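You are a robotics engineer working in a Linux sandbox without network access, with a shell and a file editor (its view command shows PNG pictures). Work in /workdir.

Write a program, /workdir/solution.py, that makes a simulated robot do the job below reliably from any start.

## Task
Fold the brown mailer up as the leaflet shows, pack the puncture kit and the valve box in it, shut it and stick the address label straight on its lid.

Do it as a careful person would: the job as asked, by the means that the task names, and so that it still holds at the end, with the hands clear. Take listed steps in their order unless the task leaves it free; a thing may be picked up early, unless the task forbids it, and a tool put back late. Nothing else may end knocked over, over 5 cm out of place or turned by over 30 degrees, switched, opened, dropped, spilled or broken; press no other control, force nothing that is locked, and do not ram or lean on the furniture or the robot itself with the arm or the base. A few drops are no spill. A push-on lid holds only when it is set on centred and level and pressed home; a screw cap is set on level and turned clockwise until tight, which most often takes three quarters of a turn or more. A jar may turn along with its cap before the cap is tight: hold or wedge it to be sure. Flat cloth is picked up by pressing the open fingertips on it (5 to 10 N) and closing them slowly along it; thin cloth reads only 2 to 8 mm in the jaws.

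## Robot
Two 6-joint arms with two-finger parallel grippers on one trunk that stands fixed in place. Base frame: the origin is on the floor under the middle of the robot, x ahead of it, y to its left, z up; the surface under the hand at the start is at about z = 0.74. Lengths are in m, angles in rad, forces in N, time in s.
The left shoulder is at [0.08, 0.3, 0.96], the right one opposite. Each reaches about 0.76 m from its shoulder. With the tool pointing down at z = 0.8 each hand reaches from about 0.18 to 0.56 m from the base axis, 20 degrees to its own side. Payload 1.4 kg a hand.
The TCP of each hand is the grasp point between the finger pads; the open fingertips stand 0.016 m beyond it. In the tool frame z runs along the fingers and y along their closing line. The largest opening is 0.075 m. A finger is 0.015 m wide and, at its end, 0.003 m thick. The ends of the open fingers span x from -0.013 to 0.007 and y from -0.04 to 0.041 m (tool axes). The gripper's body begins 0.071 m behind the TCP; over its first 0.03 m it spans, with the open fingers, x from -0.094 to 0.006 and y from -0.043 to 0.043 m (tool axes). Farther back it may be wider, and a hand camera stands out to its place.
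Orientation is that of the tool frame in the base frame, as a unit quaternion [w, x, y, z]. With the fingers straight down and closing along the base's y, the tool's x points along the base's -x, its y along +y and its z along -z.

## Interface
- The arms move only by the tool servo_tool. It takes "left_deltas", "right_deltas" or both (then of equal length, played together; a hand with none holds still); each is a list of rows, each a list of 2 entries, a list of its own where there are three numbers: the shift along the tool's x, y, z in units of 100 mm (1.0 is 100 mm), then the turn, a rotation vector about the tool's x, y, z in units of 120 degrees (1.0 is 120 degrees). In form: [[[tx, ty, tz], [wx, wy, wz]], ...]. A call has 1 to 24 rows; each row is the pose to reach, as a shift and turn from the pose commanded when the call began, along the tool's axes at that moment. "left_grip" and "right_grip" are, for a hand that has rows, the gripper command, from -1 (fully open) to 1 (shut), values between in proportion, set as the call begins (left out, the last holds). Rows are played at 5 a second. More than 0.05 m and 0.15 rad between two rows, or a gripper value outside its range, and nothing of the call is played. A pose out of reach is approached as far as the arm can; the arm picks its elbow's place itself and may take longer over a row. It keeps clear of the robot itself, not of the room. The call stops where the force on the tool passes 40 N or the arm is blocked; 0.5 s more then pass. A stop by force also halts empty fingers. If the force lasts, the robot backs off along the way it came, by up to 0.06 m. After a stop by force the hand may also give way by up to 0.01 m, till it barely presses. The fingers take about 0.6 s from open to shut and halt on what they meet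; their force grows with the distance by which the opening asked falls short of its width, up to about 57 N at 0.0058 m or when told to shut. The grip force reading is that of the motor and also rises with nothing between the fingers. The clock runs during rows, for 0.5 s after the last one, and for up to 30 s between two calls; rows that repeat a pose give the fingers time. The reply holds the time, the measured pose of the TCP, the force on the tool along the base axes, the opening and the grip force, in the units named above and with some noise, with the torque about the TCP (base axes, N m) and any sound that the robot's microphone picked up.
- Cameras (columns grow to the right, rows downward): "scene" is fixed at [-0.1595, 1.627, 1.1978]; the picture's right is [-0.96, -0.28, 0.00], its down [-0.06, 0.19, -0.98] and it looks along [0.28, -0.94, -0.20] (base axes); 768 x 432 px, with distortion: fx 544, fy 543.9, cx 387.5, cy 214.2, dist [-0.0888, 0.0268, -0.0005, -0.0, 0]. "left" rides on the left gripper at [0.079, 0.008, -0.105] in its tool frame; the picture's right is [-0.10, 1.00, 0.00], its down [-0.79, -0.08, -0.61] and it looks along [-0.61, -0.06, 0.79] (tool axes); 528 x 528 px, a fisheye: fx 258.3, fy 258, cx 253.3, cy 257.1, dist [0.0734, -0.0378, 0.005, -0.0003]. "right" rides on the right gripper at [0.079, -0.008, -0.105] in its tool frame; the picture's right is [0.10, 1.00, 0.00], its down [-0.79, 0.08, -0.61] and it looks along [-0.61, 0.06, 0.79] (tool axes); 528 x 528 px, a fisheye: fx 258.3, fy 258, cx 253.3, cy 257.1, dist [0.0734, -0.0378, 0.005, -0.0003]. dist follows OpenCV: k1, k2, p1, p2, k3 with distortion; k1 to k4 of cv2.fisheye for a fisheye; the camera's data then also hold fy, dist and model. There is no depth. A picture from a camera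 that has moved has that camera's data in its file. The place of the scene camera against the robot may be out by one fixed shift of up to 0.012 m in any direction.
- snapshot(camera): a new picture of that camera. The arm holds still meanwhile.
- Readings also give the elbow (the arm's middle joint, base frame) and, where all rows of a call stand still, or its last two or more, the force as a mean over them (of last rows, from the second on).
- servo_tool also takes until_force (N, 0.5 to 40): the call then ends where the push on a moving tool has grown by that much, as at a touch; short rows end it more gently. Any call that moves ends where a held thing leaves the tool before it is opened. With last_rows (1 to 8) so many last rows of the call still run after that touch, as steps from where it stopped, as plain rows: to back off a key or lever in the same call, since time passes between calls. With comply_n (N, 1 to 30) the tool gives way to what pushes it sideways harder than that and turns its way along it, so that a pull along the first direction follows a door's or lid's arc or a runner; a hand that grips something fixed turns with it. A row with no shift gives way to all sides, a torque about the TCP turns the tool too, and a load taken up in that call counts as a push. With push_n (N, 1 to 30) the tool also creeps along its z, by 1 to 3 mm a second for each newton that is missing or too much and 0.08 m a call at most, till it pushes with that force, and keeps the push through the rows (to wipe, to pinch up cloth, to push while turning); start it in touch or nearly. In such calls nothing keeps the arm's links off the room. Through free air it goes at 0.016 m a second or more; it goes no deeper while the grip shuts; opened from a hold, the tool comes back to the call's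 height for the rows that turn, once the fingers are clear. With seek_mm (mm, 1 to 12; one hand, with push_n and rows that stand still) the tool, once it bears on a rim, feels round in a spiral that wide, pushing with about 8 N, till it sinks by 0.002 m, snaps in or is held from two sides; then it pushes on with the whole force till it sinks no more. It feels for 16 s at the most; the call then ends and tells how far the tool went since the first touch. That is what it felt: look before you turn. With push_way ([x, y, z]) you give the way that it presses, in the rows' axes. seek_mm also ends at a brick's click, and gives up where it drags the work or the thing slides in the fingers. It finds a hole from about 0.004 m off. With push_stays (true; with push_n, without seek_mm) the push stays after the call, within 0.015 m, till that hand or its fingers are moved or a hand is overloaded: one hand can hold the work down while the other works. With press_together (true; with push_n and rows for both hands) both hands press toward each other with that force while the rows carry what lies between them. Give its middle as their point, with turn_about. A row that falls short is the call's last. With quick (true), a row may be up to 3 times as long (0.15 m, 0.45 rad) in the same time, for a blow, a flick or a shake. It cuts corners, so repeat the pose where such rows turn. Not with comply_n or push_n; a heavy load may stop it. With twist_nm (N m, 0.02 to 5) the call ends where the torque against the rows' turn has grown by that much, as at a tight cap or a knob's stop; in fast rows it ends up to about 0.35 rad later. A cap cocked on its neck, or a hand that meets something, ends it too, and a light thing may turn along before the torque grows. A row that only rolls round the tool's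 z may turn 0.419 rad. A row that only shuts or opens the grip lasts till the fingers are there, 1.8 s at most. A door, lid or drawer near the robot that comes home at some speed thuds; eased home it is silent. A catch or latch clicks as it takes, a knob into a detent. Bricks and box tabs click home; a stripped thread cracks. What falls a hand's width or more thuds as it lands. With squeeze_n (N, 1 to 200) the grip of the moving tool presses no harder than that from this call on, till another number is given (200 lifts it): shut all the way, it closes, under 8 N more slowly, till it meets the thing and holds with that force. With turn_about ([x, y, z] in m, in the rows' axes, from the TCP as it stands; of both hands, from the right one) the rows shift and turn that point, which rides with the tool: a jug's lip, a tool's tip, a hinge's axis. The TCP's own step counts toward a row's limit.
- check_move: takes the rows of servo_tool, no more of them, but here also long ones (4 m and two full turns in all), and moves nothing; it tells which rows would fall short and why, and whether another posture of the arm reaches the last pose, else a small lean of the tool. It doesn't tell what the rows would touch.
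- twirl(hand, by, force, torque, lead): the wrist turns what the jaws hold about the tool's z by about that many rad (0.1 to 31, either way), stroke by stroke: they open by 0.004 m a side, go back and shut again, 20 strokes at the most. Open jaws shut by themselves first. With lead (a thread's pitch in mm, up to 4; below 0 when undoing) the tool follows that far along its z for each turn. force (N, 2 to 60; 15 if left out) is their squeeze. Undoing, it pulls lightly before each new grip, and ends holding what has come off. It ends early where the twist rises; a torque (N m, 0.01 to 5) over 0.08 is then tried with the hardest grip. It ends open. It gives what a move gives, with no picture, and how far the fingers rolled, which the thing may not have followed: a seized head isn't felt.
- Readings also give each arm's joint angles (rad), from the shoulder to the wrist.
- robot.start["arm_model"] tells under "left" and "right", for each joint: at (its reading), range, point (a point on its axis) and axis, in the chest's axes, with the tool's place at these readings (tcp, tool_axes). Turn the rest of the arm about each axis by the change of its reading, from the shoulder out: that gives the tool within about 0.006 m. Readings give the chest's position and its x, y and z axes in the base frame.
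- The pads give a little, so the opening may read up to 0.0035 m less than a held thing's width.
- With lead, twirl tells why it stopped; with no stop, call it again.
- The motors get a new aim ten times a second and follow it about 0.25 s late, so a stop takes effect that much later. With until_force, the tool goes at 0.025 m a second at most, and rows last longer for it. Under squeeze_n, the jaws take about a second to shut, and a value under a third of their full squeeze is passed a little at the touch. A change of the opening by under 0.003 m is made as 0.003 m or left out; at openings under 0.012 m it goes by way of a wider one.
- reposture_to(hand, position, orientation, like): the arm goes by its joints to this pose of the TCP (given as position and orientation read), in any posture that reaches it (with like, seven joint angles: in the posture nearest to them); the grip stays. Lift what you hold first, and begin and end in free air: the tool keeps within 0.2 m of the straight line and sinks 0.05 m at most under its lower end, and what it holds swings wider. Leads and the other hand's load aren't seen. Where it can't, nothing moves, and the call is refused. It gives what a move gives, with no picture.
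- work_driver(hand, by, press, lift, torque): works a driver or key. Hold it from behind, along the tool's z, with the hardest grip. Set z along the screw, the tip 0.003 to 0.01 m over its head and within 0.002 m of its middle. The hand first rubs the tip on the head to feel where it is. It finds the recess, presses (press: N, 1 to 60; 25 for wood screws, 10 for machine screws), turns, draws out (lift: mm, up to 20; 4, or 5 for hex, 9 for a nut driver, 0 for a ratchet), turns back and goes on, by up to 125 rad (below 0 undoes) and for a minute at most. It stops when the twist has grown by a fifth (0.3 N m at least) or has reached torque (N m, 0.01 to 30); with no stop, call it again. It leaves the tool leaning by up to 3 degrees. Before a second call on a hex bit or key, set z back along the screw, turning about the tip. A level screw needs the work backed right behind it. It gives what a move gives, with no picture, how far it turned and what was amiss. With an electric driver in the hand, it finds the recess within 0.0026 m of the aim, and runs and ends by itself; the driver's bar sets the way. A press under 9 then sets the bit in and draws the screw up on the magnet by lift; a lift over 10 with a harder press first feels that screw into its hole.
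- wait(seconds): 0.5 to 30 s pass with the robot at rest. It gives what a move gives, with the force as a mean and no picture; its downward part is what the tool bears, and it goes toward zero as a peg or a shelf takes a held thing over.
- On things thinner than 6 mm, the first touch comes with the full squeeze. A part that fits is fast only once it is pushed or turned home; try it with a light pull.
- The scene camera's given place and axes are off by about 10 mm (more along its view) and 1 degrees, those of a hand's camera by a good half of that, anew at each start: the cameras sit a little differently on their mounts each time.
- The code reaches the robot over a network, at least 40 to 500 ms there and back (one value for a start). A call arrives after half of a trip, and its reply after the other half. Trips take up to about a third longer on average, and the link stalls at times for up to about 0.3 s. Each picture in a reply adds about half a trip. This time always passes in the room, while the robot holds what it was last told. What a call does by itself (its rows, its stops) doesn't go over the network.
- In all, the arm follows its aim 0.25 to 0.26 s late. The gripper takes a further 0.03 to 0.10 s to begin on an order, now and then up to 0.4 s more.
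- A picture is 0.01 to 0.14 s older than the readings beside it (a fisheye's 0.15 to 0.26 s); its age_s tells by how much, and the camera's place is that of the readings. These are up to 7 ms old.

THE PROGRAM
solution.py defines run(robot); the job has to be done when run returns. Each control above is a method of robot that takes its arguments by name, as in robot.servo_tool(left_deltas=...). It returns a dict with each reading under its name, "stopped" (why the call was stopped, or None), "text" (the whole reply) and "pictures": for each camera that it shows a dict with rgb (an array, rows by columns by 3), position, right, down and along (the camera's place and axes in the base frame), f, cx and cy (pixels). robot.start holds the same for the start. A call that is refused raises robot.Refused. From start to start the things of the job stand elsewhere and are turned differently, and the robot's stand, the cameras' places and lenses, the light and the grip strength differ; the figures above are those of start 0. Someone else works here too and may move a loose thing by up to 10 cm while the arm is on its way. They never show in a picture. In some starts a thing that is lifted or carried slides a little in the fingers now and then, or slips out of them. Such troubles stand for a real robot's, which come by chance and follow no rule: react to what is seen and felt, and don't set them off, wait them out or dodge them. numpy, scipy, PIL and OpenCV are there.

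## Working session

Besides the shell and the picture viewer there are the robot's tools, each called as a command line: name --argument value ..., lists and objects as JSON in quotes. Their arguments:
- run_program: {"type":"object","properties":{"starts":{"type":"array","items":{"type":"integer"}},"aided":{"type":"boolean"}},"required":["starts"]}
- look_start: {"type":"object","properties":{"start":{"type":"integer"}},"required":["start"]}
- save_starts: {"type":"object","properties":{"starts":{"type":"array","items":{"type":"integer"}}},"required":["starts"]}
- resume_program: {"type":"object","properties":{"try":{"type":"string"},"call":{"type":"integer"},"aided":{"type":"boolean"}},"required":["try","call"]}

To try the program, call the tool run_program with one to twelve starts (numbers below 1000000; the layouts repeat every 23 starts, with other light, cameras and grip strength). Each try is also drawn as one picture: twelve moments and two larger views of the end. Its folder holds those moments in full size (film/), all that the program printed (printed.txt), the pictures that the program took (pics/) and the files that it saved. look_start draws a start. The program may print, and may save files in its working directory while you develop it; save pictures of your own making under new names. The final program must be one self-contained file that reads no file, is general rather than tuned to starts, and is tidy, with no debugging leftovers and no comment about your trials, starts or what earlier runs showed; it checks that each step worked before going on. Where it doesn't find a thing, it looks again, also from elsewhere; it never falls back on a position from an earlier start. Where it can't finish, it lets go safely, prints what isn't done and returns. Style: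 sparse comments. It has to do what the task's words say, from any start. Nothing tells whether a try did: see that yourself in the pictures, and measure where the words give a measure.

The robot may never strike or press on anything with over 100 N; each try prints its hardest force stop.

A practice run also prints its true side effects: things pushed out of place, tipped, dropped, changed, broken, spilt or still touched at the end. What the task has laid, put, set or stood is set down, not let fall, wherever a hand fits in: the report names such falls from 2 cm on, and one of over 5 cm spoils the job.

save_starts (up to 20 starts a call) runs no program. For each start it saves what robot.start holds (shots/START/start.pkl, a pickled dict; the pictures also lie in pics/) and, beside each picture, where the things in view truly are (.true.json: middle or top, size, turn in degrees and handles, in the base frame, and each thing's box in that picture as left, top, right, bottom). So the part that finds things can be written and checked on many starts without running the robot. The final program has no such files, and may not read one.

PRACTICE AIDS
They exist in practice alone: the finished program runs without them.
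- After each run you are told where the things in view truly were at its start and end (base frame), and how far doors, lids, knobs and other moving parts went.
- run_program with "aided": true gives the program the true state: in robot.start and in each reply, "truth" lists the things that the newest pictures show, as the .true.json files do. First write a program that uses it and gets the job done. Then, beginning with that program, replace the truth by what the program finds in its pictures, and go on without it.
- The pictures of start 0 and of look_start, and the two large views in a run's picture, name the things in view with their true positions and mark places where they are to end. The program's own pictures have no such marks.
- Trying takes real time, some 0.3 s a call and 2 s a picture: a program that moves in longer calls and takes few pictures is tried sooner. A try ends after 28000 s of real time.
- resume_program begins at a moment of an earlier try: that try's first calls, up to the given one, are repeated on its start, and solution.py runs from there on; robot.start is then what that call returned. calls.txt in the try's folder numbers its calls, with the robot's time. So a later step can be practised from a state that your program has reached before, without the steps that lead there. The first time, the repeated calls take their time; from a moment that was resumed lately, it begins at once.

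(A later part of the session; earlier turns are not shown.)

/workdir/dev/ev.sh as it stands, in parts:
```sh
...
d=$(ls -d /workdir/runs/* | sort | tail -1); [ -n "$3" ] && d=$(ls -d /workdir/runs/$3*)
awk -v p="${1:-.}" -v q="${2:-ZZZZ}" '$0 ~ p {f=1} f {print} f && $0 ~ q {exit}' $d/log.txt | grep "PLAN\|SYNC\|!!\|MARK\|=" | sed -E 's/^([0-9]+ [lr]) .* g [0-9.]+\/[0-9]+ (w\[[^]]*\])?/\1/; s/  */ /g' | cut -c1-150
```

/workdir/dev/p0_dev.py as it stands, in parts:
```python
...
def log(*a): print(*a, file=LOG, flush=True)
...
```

run_program --starts '[0,1,2,4,5,6,7,9]' --aided true

```text
start 0: the program ran to its end; ended at 1545 s after 575 calls; force stops 0; side effects: none; picture: runs/078_start0/film.png
truly, at the start (base frame, m): brown mailer middle [0.346, 0.094, 0.741], turned -104.0 degrees; puncture kit middle [0.233, 0.359, 0.748], turned 91.0 degrees; brown mailer inside top [0.35, 0.093, 0.743], turned -104.0 degrees; valve box middle [0.433, 0.349, 0.748], turned -11.0 degrees; address label middle [0.428, -0.119, 0.815], turned -107.0 degrees; brown mailer right wall top middle [0.31, -0.044, 0.741], turned to 0.0 degrees (shut 90.0, open 0.0); brown mailer right outer wall middle [0.318, -0.014, 0.741], turned to 0.0 degrees (shut 90.0, open 0.0); brown mailer right front ear middle [0.234, 0.012, 0.741], turned to -0.0 degrees (shut 90.0, open 0.0); brown mailer right inner wall middle [0.303, -0.073, 0.741], turned to 0.0 degrees (shut 90.0, open 0.0); brown mailer left inner wall middle [0.389, 0.26, 0.741], turned to 0.0 degrees (shut 90.0, open 0.0); brown mailer left wall top middle [0.381, 0.231, 0.741], turned to 0.0 degrees (shut 90.0, open 0.0); brown mailer left front ear middle [0.288, 0.219, 0.741], turned to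 -0.0 degrees (shut 90.0, open 0.0); brown mailer left outer wall middle [0.374, 0.201, 0.741], turned to 0.0 degrees (shut 90.0, open 0.0); brown mailer right back ear middle [0.404, -0.032, 0.741], turned to 0.0 degrees (shut 90.0, open 0.0); brown mailer front wall middle [0.26, 0.116, 0.741], turned to 0.0 degrees (shut 90.0, open 0.0); brown mailer left back ear middle [0.458, 0.175, 0.741], turned to 0.0 degrees (shut 90.0, open 0.0)
truly, at the end (base frame, m): brown mailer middle [0.33, 0.149, 0.741], turned -134.0 degrees; puncture kit middle [0.379, 0.501, 0.748], turned -153.0 degrees; brown mailer inside top [0.332, 0.146, 0.743], turned -134.0 degrees; valve box middle [0.498, 0.448, 0.748], turned 17.0 degrees; address label middle [0.428, -0.119, 0.815], turned -107.0 degrees; brown mailer left lid wing middle [0.431, 0.178, 0.858], turned to 0.2 degrees (shut 90.0, open 0.0); brown mailer left front ear middle [0.351, 0.238, 0.777], turned to 91.3 degrees (shut 90.0, open 0.0); brown mailer left wall top middle [0.429, 0.25, 0.742], turned to 0.1 degrees (shut 90.0, open 0.0); brown mailer left inner wall middle [0.45, 0.272, 0.742], turned to 0.1 degrees (shut 90.0, open 0.0); brown mailer left outer wall middle [0.407, 0.228, 0.742], turned to 0.0 degrees (shut 90.0, open 0.0); brown mailer left back ear middle [0.455, 0.17, 0.769], turned to -34.3 degrees (shut 90.0, open 0.0); brown mailer lid middle [0.367, 0.112, 0.856], turned to 0.5 degrees (shut 90.0, open 0.0); brown mailer front wall middle [0.278, 0.199, 0.766], turned to 65.8 degrees (shut 90.0, open 0.0); brown mailer tuck flap middle [0.362, 0.117, 0.939], turned to 0.0 degrees (shut 90.0, open 0.0); brown mailer back wall middle [0.372, 0.107, 0.769], turned to 94.3 degrees (shut 90.0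, open 0.0); brown mailer right front ear middle [0.24, 0.125, 0.777], turned to 91.8 degrees (shut 90.0, open 0.0)
truly, parts that move: brown mailer right wall top turns from 90 (shut) to 0 (open) degrees: 0 at the start, 0 to 0.4 on the way, 0.4 at the end; brown mailer right outer wall turns from 90 (shut) to 0 (open) degrees: 0 at the start, 0 to 2.1 on the way, 0.3 at the end; brown mailer right front ear turns from 90 (shut) to 0 (open) degrees: -0 at the start, -3.8 to 159.1 on the way, 91.8 at the end; brown mailer right inner wall turns from 90 (shut) to 0 (open) degrees: 0 at the start, 0 to 0 on the way, 0 at the end; brown mailer left inner wall turns from 90 (shut) to 0 (open) degrees: 0 at the start, 0 to 0.2 on the way, 0.1 at the end; brown mailer left wall top turns from 90 (shut) to 0 (open) degrees: 0 at the start, 0 to 0.1 on the way, 0.1 at the end; brown mailer left front ear turns from 90 (shut) to 0 (open) degrees: -0 at the start, -3.8 to 156.6 on the way, 91.3 at the end; brown mailer left outer wall turns from 90 (shut) to 0 (open) degrees: 0 at the start, 0 to 2.2 on the way, 0 at the end
FAILED GiveUp("the step 'ear back_ear_l' doesn't come off")

start 1: the program ran to its end; ended at 1221 s after 436 calls; force stops 0; side effects: none; picture: runs/078_start1/film.png
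truly, at the start (base frame, m): brown mailer middle [0.332, -0.006, 0.741], turned -65.0 degrees; puncture kit middle [0.219, 0.388, 0.748], turned 50.0 degrees; brown mailer inside top [0.336, -0.005, 0.743], turned -65.0 degrees; valve box middle [0.376, 0.34, 0.748], turned 1.0 degrees; address label middle [0.356, -0.282, 0.815], turned -78.0 degrees; brown mailer right front ear middle [0.299, -0.141, 0.741], turned to -0.0 degrees (shut 90.0, open 0.0); brown mailer right outer wall middle [0.38, -0.107, 0.741], turned to 0.0 degrees (shut 90.0, open 0.0); brown mailer right wall top middle [0.393, -0.135, 0.741], turned to 0.0 degrees (shut 90.0, open 0.0); brown mailer front wall middle [0.252, -0.044, 0.741], turned to 0.0 degrees (shut 90.0, open 0.0); brown mailer right inner wall middle [0.406, -0.162, 0.741], turned to 0.0 degrees (shut 90.0, open 0.0); brown mailer right back ear middle [0.458, -0.066, 0.741], turned to 0.0 degrees (shut 90.0, open 0.0); label feeder middle [0.381, -0.276, 0.777], turned -78.0 degrees; brown mailer back wall middle [0.413, 0.032, 0.741], turned to -0.0 degrees (shut 90.0, open 0.0); brown mailer left front ear middle [0.207, 0.053, 0.741], turned to -0.0 degrees (shut 90.0, open 0.0); brown mailer left outer wall middle [0.285, 0.094, 0.741], turned to 0.0 degrees (shut 90.0, open 0.0); brown mailer left inner wall middle [0.259, 0.149, 0.741], turned to 0.0 degrees (shut 90.0, open 0.0)
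truly, at the end (base frame, m): brown mailer middle [0.428, 0.069, 0.741], turned -97.0 degrees; puncture kit middle [0.219, 0.388, 0.748], turned 50.0 degrees; brown mailer inside top [0.432, 0.069, 0.743], turned -97.0 degrees; valve box middle [0.376, 0.34, 0.748], turned 1.0 degrees; address label middle [0.356, -0.282, 0.815], turned -78.0 degrees; brown mailer tuck flap middle [0.484, 0.062, 0.94], turned to -0.0 degrees (shut 90.0, open 0.0); brown mailer lid middle [0.486, 0.062, 0.856], turned to 0.1 degrees (shut 90.0, open 0.0); brown mailer left lid wing middle [0.498, 0.153, 0.858], turned to 0.2 degrees (shut 90.0, open 0.0); brown mailer right lid wing middle [0.475, -0.03, 0.858], turned to 0.0 degrees (shut 90.0, open 0.0); brown mailer left front ear middle [0.392, 0.155, 0.776], turned to 89.7 degrees (shut 90.0, open 0.0); brown mailer front wall middle [0.356, 0.079, 0.766], turned to 66.7 degrees (shut 90.0, open 0.0); brown mailer back wall middle [0.488, 0.062, 0.769], turned to 91.3 degrees (shut 90.0, open 0.0); brown mailer right front ear middle [0.371, -0.005, 0.776], turned to 88.2 degrees (shut 90.0, open 0.0); brown mailer left back ear middle [0.519, 0.159, 0.768], turned to -39.6 degrees (shut 90.0, open 0.0); brown mailer left outer wall middle [0.442, 0.179, 0.742], turned to 0.0 degrees (shut 90.0, open 0.0); brown mailer left wall top middle [0.446, 0.21, 0.742], turned to 0.0 degrees (shut 90.0, open 0.0)
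truly, parts that move: brown mailer right front ear turns from 90 (shut) to 0 (open) degrees: -0 at the start, -12.8 to 151.6 on the way, 88.2 at the end; brown mailer right outer wall turns from 90 (shut) to 0 (open) degrees: 0 at the start, 0 to 2.1 on the way, 0 at the end; brown mailer right wall top turns from 90 (shut) to 0 (open) degrees: 0 at the start, 0 to 0.4 on the way, 0.3 at the end; brown mailer front wall turns from 90 (shut) to 0 (open) degrees: 0 at the start, 0 to 140.8 on the way, 66.7 at the end; brown mailer right inner wall turns from 90 (shut) to 0 (open) degrees: 0 at the start, 0 to 0 on the way, -0 at the end; brown mailer right back ear turns from 90 (shut) to 0 (open) degrees: 0 at the start, -70.5 to 0 on the way, -39.6 at the end; brown mailer back wall turns from 90 (shut) to 0 (open) degrees: -0 at the start, -0 to 159.8 on the way, 91.3 at the end; brown mailer left front ear turns from 90 (shut) to 0 (open) degrees: -0 at the start, -12.8 to 153.6 on the way, 89.7 at the end
FAILED GiveUp("the step 'ear back_ear_l' doesn't come off")

start 2: the program ran to its end; ended at 1530 s after 619 calls; force stops 0; side effects: none; picture: runs/078_start2/film.png
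truly, at the start (base frame, m): brown mailer middle [0.443, 0.106, 0.741], turned -68.0 degrees; puncture kit middle [0.391, 0.404, 0.748], turned -130.0 degrees; brown mailer inside top [0.446, 0.107, 0.743], turned -68.0 degrees; valve box middle [0.532, 0.401, 0.748], turned -53.0 degrees; address label middle [0.329, -0.149, 0.815], turned -68.0 degrees; brown mailer front wall middle [0.36, 0.073, 0.741], turned to 0.0 degrees (shut 90.0, open 0.0); label feeder middle [0.354, -0.139, 0.777], turned -68.0 degrees; brown mailer right front ear middle [0.401, -0.026, 0.741], turned to -0.0 degrees (shut 90.0, open 0.0); brown mailer left front ear middle [0.321, 0.173, 0.741], turned to -0.0 degrees (shut 90.0, open 0.0); brown mailer right outer wall middle [0.483, 0.003, 0.741], turned to 0.0 degrees (shut 90.0, open 0.0); brown mailer right wall top middle [0.495, -0.026, 0.741], turned to 0.0 degrees (shut 90.0, open 0.0); brown mailer left outer wall middle [0.402, 0.209, 0.741], turned to 0.0 degrees (shut 90.0, open 0.0); brown mailer right inner wall middle [0.506, -0.054, 0.741], turned to 0.0 degrees (shut 90.0, open 0.0); brown mailer left wall top middle [0.39, 0.238, 0.741], turned to 0.0 degrees (shut 90.0, open 0.0); brown mailer left inner wall middle [0.379, 0.266, 0.741], turned to 0.0 degrees (shut 90.0, open 0.0); brown mailer back wall middle [0.525, 0.139, 0.741], turned to -0.0 degrees (shut 90.0, open 0.0)
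truly, at the end (base frame, m): brown mailer middle [0.393, 0.178, 0.741], turned -106.0 degrees; puncture kit middle [0.382, 0.467, 0.748], turned -156.0 degrees; brown mailer inside top [0.397, 0.177, 0.743], turned -106.0 degrees; valve box middle [0.506, 0.491, 0.748], turned 21.0 degrees; address label middle [0.343, -0.161, 0.815], turned -76.0 degrees; brown mailer tuck flap middle [0.445, 0.163, 0.94], turned to -1.4 degrees (shut 90.0, open 0.0); brown mailer lid middle [0.446, 0.163, 0.856], turned to -5.6 degrees (shut 90.0, open 0.0); brown mailer left lid wing middle [0.471, 0.251, 0.858], turned to -0.0 degrees (shut 90.0, open 0.0); brown mailer right lid wing middle [0.416, 0.076, 0.858], turned to 12.6 degrees (shut 90.0, open 0.0); brown mailer left front ear middle [0.37, 0.268, 0.777], turned to 89.3 degrees (shut 90.0, open 0.0); brown mailer front wall middle [0.323, 0.198, 0.766], turned to 65.6 degrees (shut 90.0, open 0.0); brown mailer back wall middle [0.449, 0.162, 0.769], turned to 96.3 degrees (shut 90.0, open 0.0); brown mailer right front ear middle [0.325, 0.113, 0.777], turned to 87.0 degrees (shut 90.0, open 0.0); brown mailer left back ear middle [0.493, 0.255, 0.769], turned to -36.7 degrees (shut 90.0, open 0.0); brown mailer left outer wall middle [0.424, 0.285, 0.742], turned to 0.0 degrees (shut 90.0, open 0.0); brown mailer right back ear middle [0.444, 0.064, 0.77], turned to -55.8 degrees (shut 90.0, open 0.0)
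truly, parts that move: brown mailer front wall turns from 90 (shut) to 0 (open) degrees: 0 at the start, 0 to 138.3 on the way, 65.6 at the end; brown mailer right front ear turns from 90 (shut) to 0 (open) degrees: -0 at the start, -7.7 to 150.7 on the way, 87 at the end; brown mailer left front ear turns from 90 (shut) to 0 (open) degrees: -0 at the start, -7.7 to 153.8 on the way, 89.3 at the end; brown mailer right outer wall turns from 90 (shut) to 0 (open) degrees: 0 at the start, 0 to 2.2 on the way, 0 at the end; brown mailer right wall top turns from 90 (shut) to 0 (open) degrees: 0 at the start, -0.1 to 0.7 on the way, 0.1 at the end; brown mailer left outer wall turns from 90 (shut) to 0 (open) degrees: 0 at the start, 0 to 1 on the way, 0 at the end; brown mailer right inner wall turns from 90 (shut) to 0 (open) degrees: 0 at the start, 0 to 0.1 on the way, 0.1 at the end; brown mailer left wall top turns from 90 (shut) to 0 (open) degrees: 0 at the start, 0 to 0.2 on the way, 0.1 at the end
FAILED GiveUp("the step 'ear back_ear_l' doesn't come off")

start 4: the program ran to its end; ended at 1167 s after 466 calls; force stops 0; side effects: none; picture: runs/078_start4/film.png
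truly, at the start (base frame, m): brown mailer middle [0.343, 0.023, 0.741], turned -61.0 degrees; puncture kit middle [0.251, 0.323, 0.748], turned 49.0 degrees; brown mailer inside top [0.347, 0.025, 0.743], turned -61.0 degrees; valve box middle [0.397, 0.271, 0.748], turned -140.0 degrees; address label middle [0.462, -0.26, 0.815], turned -76.0 degrees; brown mailer right front ear middle [0.318, -0.113, 0.741], turned to -0.0 degrees (shut 90.0, open 0.0); brown mailer right outer wall middle [0.397, -0.074, 0.741], turned to 0.0 degrees (shut 90.0, open 0.0); brown mailer left back ear middle [0.368, 0.159, 0.741], turned to 0.0 degrees (shut 90.0, open 0.0); brown mailer left inner wall middle [0.26, 0.174, 0.741], turned to 0.0 degrees (shut 90.0, open 0.0); brown mailer right wall top middle [0.412, -0.101, 0.741], turned to 0.0 degrees (shut 90.0, open 0.0); brown mailer left wall top middle [0.275, 0.147, 0.741], turned to 0.0 degrees (shut 90.0, open 0.0); brown mailer front wall middle [0.266, -0.02, 0.741], turned to 0.0 degrees (shut 90.0, open 0.0); brown mailer left outer wall middle [0.29, 0.12, 0.741], turned to 0.0 degrees (shut 90.0, open 0.0); brown mailer right inner wall middle [0.426, -0.128, 0.741], turned to 0.0 degrees (shut 90.0, open 0.0); brown mailer left lid wing middle [0.455, 0.19, 0.741], turned to 0.0 degrees (shut 90.0, open 0.0); brown mailer right back ear middle [0.472, -0.028, 0.741], turned to 0.0 degrees (shut 90.0, open 0.0)
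truly, at the end (base frame, m): brown mailer middle [0.422, 0.008, 0.741], turned -86.0 degrees; puncture kit middle [0.251, 0.323, 0.748], turned 49.0 degrees; brown mailer inside top [0.426, 0.008, 0.743], turned -86.0 degrees; valve box middle [0.369, 0.505, 0.748], turned -150.0 degrees; address label middle [0.462, -0.26, 0.815], turned -76.0 degrees; brown mailer tuck flap middle [0.476, 0.012, 0.94], turned to -0.0 degrees (shut 90.0, open 0.0); brown mailer lid middle [0.479, 0.012, 0.856], turned to 0.4 degrees (shut 90.0, open 0.0); brown mailer front wall middle [0.353, 0.003, 0.768], turned to 73.3 degrees (shut 90.0, open 0.0); brown mailer right lid wing middle [0.486, -0.08, 0.858], turned to 0.0 degrees (shut 90.0, open 0.0); brown mailer right front ear middle [0.385, -0.075, 0.774], turned to 89.8 degrees (shut 90.0, open 0.0); brown mailer left lid wing middle [0.473, 0.104, 0.858], turned to 0.0 degrees (shut 90.0, open 0.0); brown mailer left front ear middle [0.373, 0.085, 0.774], turned to 88.8 degrees (shut 90.0, open 0.0); brown mailer back wall middle [0.482, 0.012, 0.769], turned to 91.8 degrees (shut 90.0, open 0.0); brown mailer right outer wall middle [0.43, -0.103, 0.742], turned to 0.0 degrees (shut 90.0, open 0.0); brown mailer left outer wall middle [0.414, 0.119, 0.742], turned to 0.0 degrees (shut 90.0, open 0.0); brown mailer right back ear middle [0.508, -0.086, 0.768], turned to -41.6 degrees (shut 90.0, open 0.0)
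truly, parts that move: brown mailer right front ear turns from 90 (shut) to 0 (open) degrees: -0 at the start, -7.3 to 155.7 on the way, 89.8 at the end; brown mailer right outer wall turns from 90 (shut) to 0 (open) degrees: 0 at the start, 0 to 2.1 on the way, 0 at the end; brown mailer left back ear turns from 90 (shut) to 0 (open) degrees: 0 at the start, -73.4 to 0.1 on the way, -41.6 at the end; brown mailer left inner wall turns from 90 (shut) to 0 (open) degrees: 0 at the start, 0 to 0.1 on the way, 0.1 at the end; brown mailer right wall top turns from 90 (shut) to 0 (open) degrees: 0 at the start, 0 to 0.3 on the way, 0.3 at the end; brown mailer left wall top turns from 90 (shut) to 0 (open) degrees: 0 at the start, 0 to 0.5 on the way, 0.2 at the end; brown mailer front wall turns from 90 (shut) to 0 (open) degrees: 0 at the start, 0 to 138.1 on the way, 73.3 at the end; brown mailer left outer wall turns from 90 (shut) to 0 (open) degrees: 0 at the start, 0 to 1.2 on the way, 0 at the end
FAILED GiveUp("the step 'ear back_ear_l' doesn't come off")

start 5: the program ran to its end; ended at 682 s after 264 calls; force stops 0; side effects: none; picture: runs/078_start5/film.png
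truly, at the start (base frame, m): brown mailer middle [0.301, 0.09, 0.741], turned -167.0 degrees; puncture kit middle [0.268, 0.28, 0.748], turned 99.0 degrees; brown mailer inside top [0.302, 0.086, 0.743], turned -167.0 degrees; valve box middle [0.468, 0.365, 0.748], turned 43.0 degrees; address label middle [0.409, -0.286, 0.815], turned -63.0 degrees; brown mailer right back ear middle [0.217, -0.02, 0.741], turned to 0.0 degrees (shut 90.0, open 0.0); brown mailer front wall middle [0.281, 0.177, 0.741], turned to 0.0 degrees (shut 90.0, open 0.0); brown mailer back wall middle [0.321, 0.003, 0.741], turned to -0.0 degrees (shut 90.0, open 0.0); brown mailer left front ear middle [0.386, 0.2, 0.741], turned to -0.0 degrees (shut 90.0, open 0.0); brown mailer right lid wing middle [0.252, -0.104, 0.741], turned to 0.0 degrees (shut 90.0, open 0.0); brown mailer lid middle [0.341, -0.082, 0.741], turned to -0.0 degrees (shut 90.0, open 0.0); brown mailer right outer wall middle [0.193, 0.065, 0.741], turned to 0.0 degrees (shut 90.0, open 0.0); brown mailer left outer wall middle [0.409, 0.116, 0.741], turned to 0.0 degrees (shut 90.0, open 0.0); brown mailer right wall top middle [0.163, 0.058, 0.741], turned to -0.0 degrees (shut 90.0, open 0.0); brown mailer left wall top middle [0.439, 0.123, 0.741], turned to 0.0 degrees (shut 90.0, open 0.0); brown mailer right inner wall middle [0.133, 0.051, 0.741], turned to -0.0 degrees (shut 90.0, open 0.0)
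truly, at the end (base frame, m): brown mailer middle [0.366, 0.093, 0.741], turned -108.0 degrees; puncture kit middle [0.391, 0.474, 0.748], turned -155.0 degrees; brown mailer inside top [0.37, 0.092, 0.743], turned -108.0 degrees; valve box middle [0.468, 0.365, 0.748], turned 43.0 degrees; address label middle [0.409, -0.286, 0.815], turned -63.0 degrees; brown mailer right inner wall middle [0.314, -0.071, 0.742], turned to -0.0 degrees (shut 90.0, open 0.0); brown mailer right wall top middle [0.323, -0.042, 0.742], turned to -0.0 degrees (shut 90.0, open 0.0); brown mailer right front ear middle [0.264, 0.013, 0.765], turned to -1.0 degrees (shut 90.0, open 0.0); brown mailer right outer wall middle [0.332, -0.012, 0.742], turned to 0.0 degrees (shut 90.0, open 0.0); brown mailer front wall middle [0.297, 0.115, 0.766], turned to 66.1 degrees (shut 90.0, open 0.0); brown mailer left front ear middle [0.345, 0.184, 0.777], turned to 89.3 degrees (shut 90.0, open 0.0); brown mailer right back ear middle [0.403, -0.029, 0.767], turned to -21.3 degrees (shut 90.0, open 0.0); brown mailer lid middle [0.43, 0.073, 0.856], turned to 0.8 degrees (shut 90.0, open 0.0); brown mailer left outer wall middle [0.399, 0.199, 0.742], turned to 0.0 degrees (shut 90.0, open 0.0); brown mailer left lid wing middle [0.458, 0.161, 0.858], turned to 0.0 degrees (shut 90.0, open 0.0); brown mailer back wall middle [0.426, 0.074, 0.769], turned to 86.6 degrees (shut 90.0, open 0.0)
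truly, parts that move: brown mailer right back ear turns from 90 (shut) to 0 (open) degrees: 0 at the start, -41.9 to 0.1 on the way, -21.3 at the end; brown mailer front wall turns from 90 (shut) to 0 (open) degrees: 0 at the start, 0 to 136.3 on the way, 66.1 at the end; brown mailer back wall turns from 90 (shut) to 0 (open) degrees: -0 at the start, -0 to 151.5 on the way, 86.6 at the end; brown mailer left front ear turns from 90 (shut) to 0 (open) degrees: -0 at the start, -3.6 to 152.7 on the way, 89.3 at the end; brown mailer right lid wing turns from 90 (shut) to 0 (open) degrees: 0 at the start, 0 to 3.9 on the way, 1.4 at the end; brown mailer lid turns from 90 (shut) to 0 (open) degrees: -0 at the start, -0.4 to 4 on the way, 0.8 at the end; brown mailer right outer wall turns from 90 (shut) to 0 (open) degrees: 0 at the start, 0 to 0.9 on the way, 0 at the end; brown mailer left outer wall turns from 90 (shut) to 0 (open) degrees: 0 at the start, 0 to 2.1 on the way, 0 at the end
trying again: snag out of reach
trying again: snag out of reach
trying again: snag out of reach
trying again: snag out of reach
trying again: snag out of reach
FAILED GiveUp("the arms can't get on (out of reach)")

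start 6: the program ran to its end; ended at 970 s after 380 calls; force stops 0; side effects: none; picture: runs/078_start6/film.png
truly, at the start (base frame, m): brown mailer middle [0.34, 0.121, 0.741], turned -109.0 degrees; puncture kit middle [0.359, 0.399, 0.748], turned -168.0 degrees; brown mailer inside top [0.344, 0.12, 0.743], turned -109.0 degrees; valve box middle [0.493, 0.376, 0.748], turned 126.0 degrees; address label middle [0.512, -0.208, 0.815], turned -69.0 degrees; brown mailer right outer wall middle [0.304, 0.016, 0.741], turned to 0.0 degrees (shut 90.0, open 0.0); brown mailer right wall top middle [0.294, -0.013, 0.741], turned to 0.0 degrees (shut 90.0, open 0.0); brown mailer right front ear middle [0.223, 0.048, 0.741], turned to -0.0 degrees (shut 90.0, open 0.0); brown mailer right inner wall middle [0.285, -0.042, 0.741], turned to 0.0 degrees (shut 90.0, open 0.0); brown mailer left front ear middle [0.292, 0.251, 0.741], turned to -0.0 degrees (shut 90.0, open 0.0); brown mailer right back ear middle [0.389, -0.009, 0.741], turned to 0.0 degrees (shut 90.0, open 0.0); brown mailer front wall middle [0.256, 0.15, 0.741], turned to 0.0 degrees (shut 90.0, open 0.0); brown mailer left wall top middle [0.386, 0.255, 0.741], turned to 0.0 degrees (shut 90.0, open 0.0); brown mailer left outer wall middle [0.376, 0.226, 0.741], turned to 0.0 degrees (shut 90.0, open 0.0); brown mailer left inner wall middle [0.396, 0.284, 0.741], turned to 0.0 degrees (shut 90.0, open 0.0); brown mailer back wall middle [0.425, 0.092, 0.741], turned to -0.0 degrees (shut 90.0, open 0.0)
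truly, at the end (base frame, m): brown mailer middle [0.346, 0.105, 0.741], turned -138.0 degrees; puncture kit middle [0.359, 0.399, 0.748], turned -168.0 degrees; brown mailer inside top [0.348, 0.102, 0.743], turned -138.0 degrees; valve box middle [0.395, 0.511, 0.748], turned -152.0 degrees; brown mailer right lid wing middle [0.32, -0.003, 0.858], turned to 0.9 degrees (shut 90.0, open 0.0); brown mailer tuck flap middle [0.389, 0.059, 0.94], turned to -0.0 degrees (shut 90.0, open 0.0); brown mailer lid middle [0.388, 0.059, 0.856], turned to 0.1 degrees (shut 90.0, open 0.0); brown mailer right front ear middle [0.257, 0.082, 0.774], turned to 87.9 degrees (shut 90.0, open 0.0); brown mailer right outer wall middle [0.264, 0.03, 0.742], turned to 0.1 degrees (shut 90.0, open 0.0); brown mailer right wall top middle [0.241, 0.009, 0.742], turned to 0.1 degrees (shut 90.0, open 0.0); brown mailer right back ear middle [0.322, -0.021, 0.768], turned to -33.9 degrees (shut 90.0, open 0.0); brown mailer front wall middle [0.299, 0.156, 0.768], turned to 73.4 degrees (shut 90.0, open 0.0); brown mailer right inner wall middle [0.219, -0.011, 0.742], turned to -0.0 degrees (shut 90.0, open 0.0); brown mailer back wall middle [0.388, 0.06, 0.769], turned to 89.4 degrees (shut 90.0, open 0.0); brown mailer left lid wing middle [0.456, 0.121, 0.858], turned to -0.0 degrees (shut 90.0, open 0.0); brown mailer left front ear middle [0.376, 0.191, 0.774], turned to 89.1 degrees (shut 90.0, open 0.0)
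truly, parts that move: brown mailer right outer wall turns from 90 (shut) to 0 (open) degrees: 0 at the start, 0 to 2.9 on the way, 0.1 at the end; brown mailer right wall top turns from 90 (shut) to 0 (open) degrees: 0 at the start, 0 to 0.1 on the way, 0.1 at the end; brown mailer right front ear turns from 90 (shut) to 0 (open) degrees: -0 at the start, -8 to 151.5 on the way, 87.9 at the end; brown mailer right inner wall turns from 90 (shut) to 0 (open) degrees: 0 at the start, 0 to 0 on the way, -0 at the end; brown mailer left front ear turns from 90 (shut) to 0 (open) degrees: -0 at the start, -8 to 153.7 on the way, 89.1 at the end; brown mailer right back ear turns from 90 (shut) to 0 (open) degrees: 0 at the start, -63.4 to 0.2 on the way, -33.9 at the end; brown mailer front wall turns from 90 (shut) to 0 (open) degrees: 0 at the start, 0 to 138.5 on the way, 73.4 at the end; brown mailer left wall top turns from 90 (shut) to 0 (open) degrees: 0 at the start, 0 to 0.4 on the way, 0.4 at the end
FAILED GiveUp("the step 'ear back_ear_l' doesn't come off")

start 7: the program ran to its end; ended at 877 s after 327 calls; force stops 0; side effects: none; picture: runs/078_start7/film.png
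truly, at the start (base frame, m): brown mailer middle [0.558, 0.012, 0.741], turned 84.0 degrees; puncture kit middle [0.36, 0.245, 0.748], turned 126.0 degrees; brown mailer inside top [0.554, 0.013, 0.743], turned 84.0 degrees; valve box middle [0.373, 0.358, 0.748], turned 16.0 degrees; address label middle [0.298, -0.217, 0.815], turned -65.0 degrees; brown mailer right lid wing middle [0.39, 0.121, 0.741], turned to 0.0 degrees (shut 90.0, open 0.0); brown mailer right back ear middle [0.482, 0.127, 0.741], turned to 0.0 degrees (shut 90.0, open 0.0); brown mailer tuck flap middle [0.3, 0.038, 0.741], turned to -0.0 degrees (shut 90.0, open 0.0); label feeder middle [0.321, -0.206, 0.777], turned -65.0 degrees; brown mailer left lid wing middle [0.372, -0.062, 0.741], turned to 0.0 degrees (shut 90.0, open 0.0); brown mailer lid middle [0.383, 0.029, 0.741], turned to -0.0 degrees (shut 90.0, open 0.0); brown mailer right inner wall middle [0.575, 0.184, 0.741], turned to 0.0 degrees (shut 90.0, open 0.0); brown mailer right wall top middle [0.572, 0.153, 0.741], turned to 0.0 degrees (shut 90.0, open 0.0); brown mailer right outer wall middle [0.569, 0.123, 0.741], turned to 0.0 degrees (shut 90.0, open 0.0); brown mailer back wall middle [0.47, 0.021, 0.741], turned to -0.0 degrees (shut 90.0, open 0.0); brown mailer left back ear middle [0.461, -0.086, 0.741], turned to 0.0 degrees (shut 90.0, open 0.0)
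truly, at the end (base frame, m): brown mailer middle [0.483, 0.04, 0.742], turned 39.0 degrees; puncture kit middle [0.369, 0.491, 0.748], turned -153.0 degrees; brown mailer inside top [0.481, 0.043, 0.743], turned 39.0 degrees; valve box middle [0.445, 0.396, 0.748], turned 12.0 degrees; address label middle [0.298, -0.217, 0.815], turned -65.0 degrees; brown mailer front wall middle [0.539, -0.028, 0.746], turned to 10.3 degrees (shut 90.0, open 0.0); brown mailer left front ear middle [0.456, -0.096, 0.746], turned to -0.0 degrees (shut 90.0, open 0.0); brown mailer left outer wall middle [0.397, -0.03, 0.742], turned to 0.5 degrees (shut 90.0, open 0.0); brown mailer right front ear middle [0.621, 0.04, 0.746], turned to -0.0 degrees (shut 90.0, open 0.0); brown mailer left wall top middle [0.373, -0.05, 0.742], turned to 0.1 degrees (shut 90.0, open 0.0); brown mailer tuck flap middle [0.338, 0.217, 0.848], turned to 0.0 degrees (shut 90.0, open 0.0); brown mailer left inner wall middle [0.35, -0.069, 0.742], turned to -0.0 degrees (shut 90.0, open 0.0); brown mailer back wall middle [0.429, 0.106, 0.756], turned to 32.4 degrees (shut 90.0, open 0.0); brown mailer right outer wall middle [0.569, 0.11, 0.742], turned to 0.5 degrees (shut 90.0, open 0.0); brown mailer left back ear middle [0.347, 0.036, 0.756], turned to 1.1 degrees (shut 90.0, open 0.0); brown mailer right wall top middle [0.593, 0.13, 0.742], turned to -0.0 degrees (shut 90.0, open 0.0)
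truly, parts that move: brown mailer right lid wing turns from 90 (shut) to 0 (open) degrees: 0 at the start, 0 to 0.4 on the way, 0.3 at the end; brown mailer right back ear turns from 90 (shut) to 0 (open) degrees: 0 at the start, 0 to 0.5 on the way, 0.5 at the end; brown mailer tuck flap turns from 90 (shut) to 0 (open) degrees: -0 at the start, -0 to -0 on the way, 0 at the end; brown mailer left lid wing turns from 90 (shut) to 0 (open) degrees: 0 at the start, 0 to 0.2 on the way, 0.2 at the end; brown mailer lid turns from 90 (shut) to 0 (open) degrees: -0 at the start, -0 to 0.4 on the way, 0.1 at the end; brown mailer right inner wall turns from 90 (shut) to 0 (open) degrees: 0 at the start, 0 to 0 on the way, -0 at the end; brown mailer right wall top turns from 90 (shut) to 0 (open) degrees: 0 at the start, 0 to 0 on the way, -0 at the end; brown mailer right outer wall turns from 90 (shut) to 0 (open) degrees: 0 at the start, 0 to 1.2 on the way, 0.5 at the end
FAILED GiveUp("the step 'front front' doesn't come off")

start 9: the program ran to its end; ended at 2073 s after 882 calls; force stops 0; side effects: none; picture: runs/078_start9/film.png
truly, at the start (base frame, m): brown mailer middle [0.564, 0.148, 0.741], turned 114.0 degrees; puncture kit middle [0.398, 0.388, 0.748], turned -67.0 degrees; brown mailer inside top [0.56, 0.147, 0.743], turned 114.0 degrees; valve box middle [0.608, 0.394, 0.748], turned 19.0 degrees; address label middle [0.525, -0.194, 0.815], turned -80.0 degrees; brown mailer right lid wing middle [0.363, 0.159, 0.741], turned to 0.0 degrees (shut 90.0, open 0.0); brown mailer tuck flap middle [0.327, 0.041, 0.741], turned to -0.0 degrees (shut 90.0, open 0.0); brown mailer right back ear middle [0.44, 0.21, 0.741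], turned to 0.0 degrees (shut 90.0, open 0.0); brown mailer left lid wing middle [0.439, -0.009, 0.741], turned to 0.0 degrees (shut 90.0, open 0.0); brown mailer lid middle [0.403, 0.076, 0.741], turned to 0.0 degrees (shut 90.0, open 0.0); brown mailer right inner wall middle [0.493, 0.305, 0.741], turned to 0.0 degrees (shut 90.0, open 0.0); brown mailer right wall top middle [0.505, 0.278, 0.741], turned to 0.0 degrees (shut 90.0, open 0.0); brown mailer right outer wall middle [0.518, 0.25, 0.741], turned to 0.0 degrees (shut 90.0, open 0.0); brown mailer back wall middle [0.482, 0.112, 0.741], turned to 0.0 degrees (shut 90.0, open 0.0); brown mailer left back ear middle [0.528, 0.015, 0.741], turned to 0.0 degrees (shut 90.0, open 0.0); brown mailer right front ear middle [0.6, 0.282, 0.741], turned to -0.0 degrees (shut 90.0, open 0.0)
truly, at the end (base frame, m): brown mailer middle [0.437, 0.015, 0.741], turned -118.0 degrees; brown mailer inside top [0.44, 0.013, 0.743], turned -118.0 degrees; address label middle [0.433, -0.003, 0.796], turned -118.0 degrees; brown mailer right wall top middle [0.4, -0.056, 0.796], turned to 92.6 degrees (shut 90.0, open 0.0); brown mailer left wall top middle [0.474, 0.086, 0.797], turned to 84.8 degrees (shut 90.0, open 0.0); brown mailer right outer wall middle [0.398, -0.059, 0.769], turned to 89.5 degrees (shut 90.0, open 0.0); brown mailer front wall middle [0.382, 0.044, 0.769], turned to 89.4 degrees (shut 90.0, open 0.0); brown mailer tuck flap middle [0.385, 0.042, 0.768], turned to 88.0 degrees (shut 90.0, open 0.0); brown mailer right inner wall middle [0.401, -0.053, 0.769], turned to 86.7 degrees (shut 90.0, open 0.0); brown mailer right front ear middle [0.369, -0.04, 0.768], turned to 89.5 degrees (shut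 90.0, open 0.0); brown mailer left outer wall middle [0.475, 0.089, 0.769], turned to 89.5 degrees (shut 90.0, open 0.0); label feeder middle [0.551, -0.189, 0.777], turned -80.0 degrees; brown mailer right lid wing middle [0.404, -0.048, 0.774], turned to 94.3 degrees (shut 90.0, open 0.0); brown mailer left inner wall middle [0.472, 0.083, 0.77], turned to 94.4 degrees (shut 90.0, open 0.0); brown mailer left lid wing middle [0.469, 0.076, 0.774], turned to 99.5 degrees (shut 90.0, open 0.0); brown mailer lid middle [0.437, 0.014, 0.794], turned to 91.5 degrees (shut 90.0, open 0.0)
truly, parts that move: brown mailer right lid wing turns from 90 (shut) to 0 (open) degrees: 0 at the start, 0 to 158.6 on the way, 94.3 at the end; brown mailer tuck flap turns from 90 (shut) to 0 (open) degrees: -0 at the start, -4 to 117 on the way, 88 at the end; brown mailer right back ear turns from 90 (shut) to 0 (open) degrees: 0 at the start, -28.5 to 151.6 on the way, 89.5 at the end; brown mailer left lid wing turns from 90 (shut) to 0 (open) degrees: 0 at the start, 0 to 168.4 on the way, 99.5 at the end; brown mailer lid turns from 90 (shut) to 0 (open) degrees: 0 at the start, -1.7 to 91.5 on the way, 91.5 at the end; brown mailer right inner wall turns from 90 (shut) to 0 (open) degrees: 0 at the start, -0.4 to 109.2 on the way, 86.7 at the end; brown mailer right wall top turns from 90 (shut) to 0 (open) degrees: 0 at the start, -0.6 to 97.9 on the way, 92.6 at the end; brown mailer right outer wall turns from 90 (shut) to 0 (open) degrees: 0 at the start, 0 to 90.5 on the way, 89.5 at the end
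trying again: snag the lid won't go down
done 32 [] [16.4  6.5  0. ]
```

```bash
cd /workdir/runs; cat > /workdir/dev/cl.sh <<'EOF'
#!/bin/bash
# compact log: cl.sh run start [from-pattern] [width]
grep -E "PLAN|SEEN|SNAG|!!|MARK" /workdir/runs/$(printf %03d $1)_start$2/log.txt | sed 's/ seat .*//; s/clicks.*//; s/off \[[^]]*\] -*[0-9.]* /TRUE/; s/  */ /g; s/'"'"'//g; s/stopped in row [0-9]* //; s/; the commanded.*//' | awk '/^MARK/{m=$2 "@" $3; next} /SEEN/{sub(/SEEN/,""); print m p " =>" $0; p=""; m=""; next} /^PLAN/{p=p " " $2 " " $3 " " ($4 ~ /^\[/ ? "" : $4 " " substr($5,1,1)); next} {p=p " |" substr($0,1,110)} END{print m p}' | awk -v p="${3:-.}" '$0 ~ p {f=1} f' | cut -c1-${4:-220}
EOF
chmod +x /workdir/dev/cl.sh; for s in 4 6; do echo == $s; /workdir/dev/cl.sh 78 $s Back; done; for s in 0 1 2 4 5 6 9; do awk '/PLAN Back/{f=1} /SEEN/{f=0} f' 078_start$s/log.txt | grep -o " back=[0-9]*\|back_ear_l=-[0-9]*\|bear [0-9.]*" | tail -14 | tr '\n' ' ' | sed 's/back_ear_l/e/g'; echo; done
```

```text
== 4
m6@156 Back back 14.7 l =>  0.97 [392.7 27.1 -56.4] {front: 67, back: 98, back_ear_r: -43, back_ear_l: -49} TRUE{back_ear_l: (-49, -42)} 
m7@184 aside valve box 1 =>  0.88 [393.3 26.8 -56.2] {back_ear_l: -42, wing_l: 2} TRUE{} 
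m8@213 Carry 23.0  =>  0.95 [418.2 43.8 -89.3] {wing_l: 0} TRUE{} 
m9@232 Ear front_ear_l 24.3 l =>  0.93 [418.5 44. -89. ] {front: 69, front_ear_l: 89} TRUE{} 
m10@264 Ear front_ear_r 22.0 r =>  0.94 [418.5 45.8 -89.7] {front: 74, front_ear_r: 90} TRUE{} 
m11@293 Ear back_ear_l 17.4 l =>  0.96 [420.7 34.1 -89.4] {} TRUE{top_l: (-2, 0)} 
m12@323 Ear back_ear_l 19.9 l =>  0.96 [422.1 25.7 -88.6] {} TRUE{} 
m13@356 Carry 30.0  =>  0.98 [418.2 40.1 -90.5] {} TRUE{} 
m14@373 Ear back_ear_l 19.1 l =>  0.97 [421.6 30.3 -90.1] {} TRUE{} 
m15@404 Ear back_ear_l 18.8 l =>  0.95 [421. 12.9 -88.6] {} TRUE{} 
m16@435 Ear back_ear_l 18.9 l =>  0.98 [419.9 -3.1 -87.1] {back_ear_l: -18} TRUE{} 
m17@466 Ear back_ear_l 20.6 l
== 6
m6@159 Back back 11.7 r =>  0.96 [ 355.8 154. -131.8] {front: 80, back: 94, back_ear_r: -34, back_ear_l: -34, wing_l: 2} TRUE{} 
m7@191 Ear front_ear_l 24.7 l =>  0.95 [ 354.6 154.1 -131.7] {front: 75, front_ear_l: 88} TRUE{} 
m8@221 Carry 18.3  =>  0.98 [ 369.3 112.9 -112.8] {back: 93, wing_l: 0} TRUE{} 
m9@239 Carry 29.1  =>  0.97 [388.4 72.1 -89.9] {} TRUE{} 
m10@255 Ear front_ear_r 23.2 r =>  0.98 [388.9 71.3 -89.9] {front_ear_r: 89} TRUE{} 
m11@284 aside valve box 3 =>  0.96 [389.3 72. -89.8] {} TRUE{} 
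m12@314 Carry 15.1  =>  0.95 [ 360.8 175. -134.8] {} TRUE{top_r: (-3, 0), wing_l: (-3, 0)} 
m13@334 Ear back_ear_l 9.7 l =>  0.98 [ 360. 176.5 -135. ] {wing_l: -1} TRUE{top_l: (-3, 0)} 
m14@364 Carry 27.5  =>  0.93 [ 346.1 115.1 -134.9] {} TRUE{top_r: (-3, 0)} 
m15@380 Ear back_ear_l -10.8 r
 back=135 e=-1 bear 3.8  back=142 e=-10 bear 4.9  back=146 e=-21 bear 6.6  back=150 e=-30 bear 9.6 e=-43  back=99 
bear 1.9  back=133 bear 2.9  back=141 e=-7 bear 4.5  back=145 e=-17 bear 6.4  back=148 e=-25 bear 9.0 e=-40  back=98 
 back=135 e=-1 bear 3.7  back=141 e=-8 bear 6.4  back=145 e=-17 bear 9.4  back=148 e=-26 bear 12.4 e=-43  back=99 
 back=135 e=-1 bear 3.5  back=142 e=-10 bear 4.8  back=146 e=-20 bear 6.4  back=149 e=-28 bear 8.9 e=-42  back=98 
bear 2.5  back=128 bear 3.5  back=138 e=-4 bear 5.1  back=143 e=-11 bear 7.2  back=145 e=-19 bear 10.0 e=-21  back=91 
 back=129 e=-1 bear 3.6  back=139 e=-5 bear 5.7  back=143 e=-12 bear 7.7  back=145 e=-19 bear 9.8 e=-34  back=95 
bear 2.2  back=124 bear 4.3  back=135 e=-1 bear 5.4  back=141 e=-8 bear 10.1  back=144 e=-17 bear 13.1  back=88 e=-14 
```

```bash
cd /workdir/runs; awk '/PLAN Ear back_ear_l/{n++} n==1' 078_start4/log.txt | grep -v "snap\|route" | sed 's/  */ /g' | cut -c1-170 | head -34; /workdir/dev/cl.sh 78 9 Back 200
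```

```text
PLAN Ear back_ear_l 17.4 left 120/-20/-45 120/-20/-45 120/-20/-45 150/-20/-45 seat [14. 24. 5.] (180, 20, -30)
294 r [14.5 25.5 16.9] e [0.1 1.5 2.1] F [ 1. -2. 2.] g 0.0/44 
295 r [13.7 23.7 15.6] e [-0.7 -0.3 0.8] F [1. 0. 2.] g 0.0/44 
 fit 0.90 [84] off [ -1.2 -10.8] -0.8 {}
297 r [13.3 24. 15.4] e [-1. 0. 0.7] F [-1. 1. -2.] g 0.0/44 
298 r [10.8 26.4 10.2] e [-3.6 2.5 5.4] F [ 0. -2. 15.] g 0.0/44 w[ 1.5 0.6 -0.5] 
299 l [-99.9 112.4 32.1] e [-1.6 0.9 -0.9] F [-0. 0. 0.] g 0.0/39 
 fit 0.95 [85] off [-0.6 -9.3] -1.0 {}
301 l [-100.2 110.9 30.8] e [-1.9 -0.6 -2.2] F [ 1. -5. 1.] g 0.0/39 
302 l [-97.9 111.5 32.2] e [ 0.4 0. -0.8] F [ 0. -6. 1.] g 0.0/39 
303 l [-95.4 108.9 24.5] e [2. 5.8 1.2] F [-1. 4. -0.] g 0.0/39 
304 l [-117.2 109.8 30.7] e [ 1.4 28. 12.5] F [-0. 4. -1.] g 0.0/39 w[ 6.1 -0.9 0.7] 
 bear 6.7
305 l [-131.8 97.3 28.1] e [-8.1 39. 12.7] F [-1. 3. -1.] g 0.0/39 w[ 8.4 -0.5 1.4] 
 bear 8.2
306 l [-135.4 83. 24.6] e [-18.1 44.8 8.9] F [-0. 4. -1.] g 0.0/39 w[9.7 1.3 2. ] 
 bear 11.1
307 l [-137.7 60. 11.5] e [-35.6 36.3 -5.8] F [ 0. 3. -0.] g 0.0/39 w[7.3 4.2 2.9] 
 bear 14.8
308 l [-130.2 41.3 7.1] e [-47.6 23.5 -10.1] F [-1. 3. 1.] g 0.0/40 w[1.8 5.4 7.4] 
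 bear 19.0
309 l [-117.8 48.1 9.1] e [-57. 25.6 -6.7] F [-12. -2. 14.] g 0.0/39 w[1.8 5.5 8.6] mailer=(420, 51, 742, -89, 0) back=96
 bear 20.0
310 l [-71. 33.3 9.3] e [-26.3 -3. -5.3] F [-8. 4. 14.] g 0.0/39 w[-1.8 1.3 2.2] mailer=(421, 39, 741, -89, 0) back=95
 bear 20.0
311 l [-64.8 30.1 9.1] e [-20. -6.3 -5.4] F [-7. 2. 11.] g 0.0/38 w[-2.4 0.8 1.2] mailer=(421, 39, 741, -88, 0)
 bear 17.0
313 l [-101.3 25.6 17.2] e [ 0.9 1.9 -0.1] F [ 1. -2. 1.] g 0.0/39 
314 l [-130.7 24.1 41.2] e [ 1.3 1.8 -2.6] F [ 1. -2. -1.] g 0.0/39 
315 l [-293.4 -146.2 231.6] e [0. 2. 1.6] F [1. 2. 0.] g 0.0/39 
316 r [28.9 10.3 27.6] e [ 2.7 1. -1.5] F [-1. 1. -1.] g 0.0/44 mailer=(421, 43, 741, -88, 0)
317 r [ 96.3 -12. 155. ] e [-50.7 -67.4 -76.9] F [ 1. -3. -0.] g 0.0/44 w[ 40.9 -18.5 76.1] 
318 r [147. 55.5 233. ] e [-0.1 0.2 1.1] F [ 1. -4. -1.] g 0.0/44 
320 r [ 386.5 -150.1 230.4] e [-0.1 -1.5 0.4] F [-0. 2. 1.] g 0.0/44 
m5@143 Back back 10.6 r =>  0.96 [492.4 101.1 136.5] {back: 87, tuck: -1, back_ear_r: -13, back_ear_l: -13} TRUE{} 
m6@172 Carry 27.5  =>  0.92 [453.1 89.6 228.7] {} TRUE{} 
m7@189 Ear front_ear_l 24.4 l =>  0.91 [451.7 90.9 229.1] {front: 74, front_ear_l: 87} TRUE{} 
m8@218 Ear front_ear_r 15.7 r =>  0.84 [451.7 90.3 228.8] {front: 66, front_ear_r: 91} TRUE{} 
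m9@248 Carry 30.0  =>  0.93 [432.8 83.1 269.5] {} TRUE{} 
m10@264 Ear back_ear_l 18.7 l =>  0.97 [432.2 83. 269.9] {back: 80, back_ear_l: 88} TRUE{} 
m11@295 aside puncture kit 3 =>  0.92 [432.9 84.3 270.1] {} TRUE{} 
m12@322 Carry 30.0  =>  0.89 [416.9 161.1 269.6] {} TRUE{} 
m13@341 Ear back_ear_r 17.2 r =>  0.90 [416.9 160.4 270. ] {back: 79, back_ear_r: 86, front_ear_l: 85} TRUE{top_r: (-3, 0)} 
m14@373 Pinch back_ear_l 12.6 l =>  0.87 [416.7 159.4 270.6] {back: 90, back_ear_r: 88} TRUE{top_r: (-3, 0), wing_l: (-1, 1)} 
m15@392 Roll inner_r 20.5 r | !! (right hand): the held thing left the tool | !! None [heard: click, click] =>  0.82 [416.8 159.1 270.1] {front: 90, lid: -3, outer_r: 90, top_r: 90, inner_r: 90} TRUE{
m16@451 Seat top_r 25.3 l =>  0.96 [417.9 158.1 270. ] {} TRUE{top_r: (90, 93), inner_r: (90, 86)} 
m17@465 Roll inner_l 22.1 l | !! None [heard: click, click] =>  0.92 [410.2 158.6 269.9] {front_ear_l: 90, back_ear_l: 90, outer_l: 90, top_l: 90, inner_l: 90} TRUE{top_r: (90, 93), inner_r: (90, 86),
m18@515 Seat top_l 26.3 l =>  0.91 [410.8 158.9 269.9] {} TRUE{top_r: (90, 93), inner_r: (90, 86), top_l: (90, 82)} 
m19@530 Pack puncture kit 2 =>  0.97 [412.5 158.2 270.2] {} TRUE{top_r: (90, 93), inner_r: (90, 86), top_l: (90, 82)} 
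m20@559 Pack valve box 2 =>  0.74 [412.9 157.1 270. ] {} TRUE{top_r: (90, 93), inner_r: (90, 86), top_l: (90, 82)} 
m21@589 Wing wing_r 24.8 r =>  0.98 [414.9 156.5 270.4] {wing_r: 94} TRUE{top_r: (90, 93), inner_r: (90, 86), top_l: (90, 82), inner_l: (90, 98)} 
m22@626 Carry 30.0  =>  0.96 [404.8 44.7 270.1] {} TRUE{top_r: (90, 93), inner_r: (90, 87), top_l: (90, 82)} 
m23@644 Wing wing_l 24.1 l =>  0.98 [406.3 43. 271.7] {wing_l: 100} TRUE{top_r: (90, 93), inner_r: (90, 87), wing_r: (97, 94), top_l: (90, 82), inner_l: (90, 98)} 
m24@679 Carry 30.0  =>  0.95 [434.5 39.1 240.2] {} TRUE{top_r: (90, 93), inner_r: (90, 87), top_l: (90, 82), inner_l: (90, 98)} 
m25@696 Crease tuck 25.4 r =>  0.91 [434.5 39.5 240.1] {tuck: 52} TRUE{top_r: (90, 93), inner_r: (90, 87), wing_r: (97, 94), top_l: (90, 85)} 
m26@729 Shut lid 19.8 r | !! (right hand): the held thing left the tool |SNAG Snag the lid wont go down =>  0.96 [437.2 20.7 243.4] {lid: 36, tuck: 66, wing_r: 94, wing_l: 94} TRUE{tuck: (66, 69), top
m27@762 Shut lid 24.1 l | !! (left hand): the held thing left the tool =>  0.90 [437.3 20.4 243.2] {lid: 86, tuck: 89} TRUE{lid: (86, 91), top_r: (90, 93), inner_r: (90, 87), top_l: (90, 85), inner_l:
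m28@802 Dab lid 24.7 l =>  0.93 [438.4 18.4 242.9] {lid: 88} TRUE{lid: (88, 92), top_r: (90, 93), inner_r: (90, 87), top_l: (90, 85), inner_l: (90, 94), wing_l: (96, 100)} 
m29@817 Label label 22.1 r =>  0.78 [437.2 19.2 243.2] {} TRUE{lid: (87, 91), top_r: (90, 93), inner_r: (90, 87), top_l: (90, 85), inner_l: (90, 94), wing_l: (95, 100)} 
m30@853 Dab label 23.1 l =>  0.81 [437.7 18.8 243.2] {} TRUE{lid: (88, 92), top_r: (90, 93), inner_r: (90, 87), top_l: (90, 85), inner_l: (90, 94), wing_l: (95, 100)} 
m31@879
```

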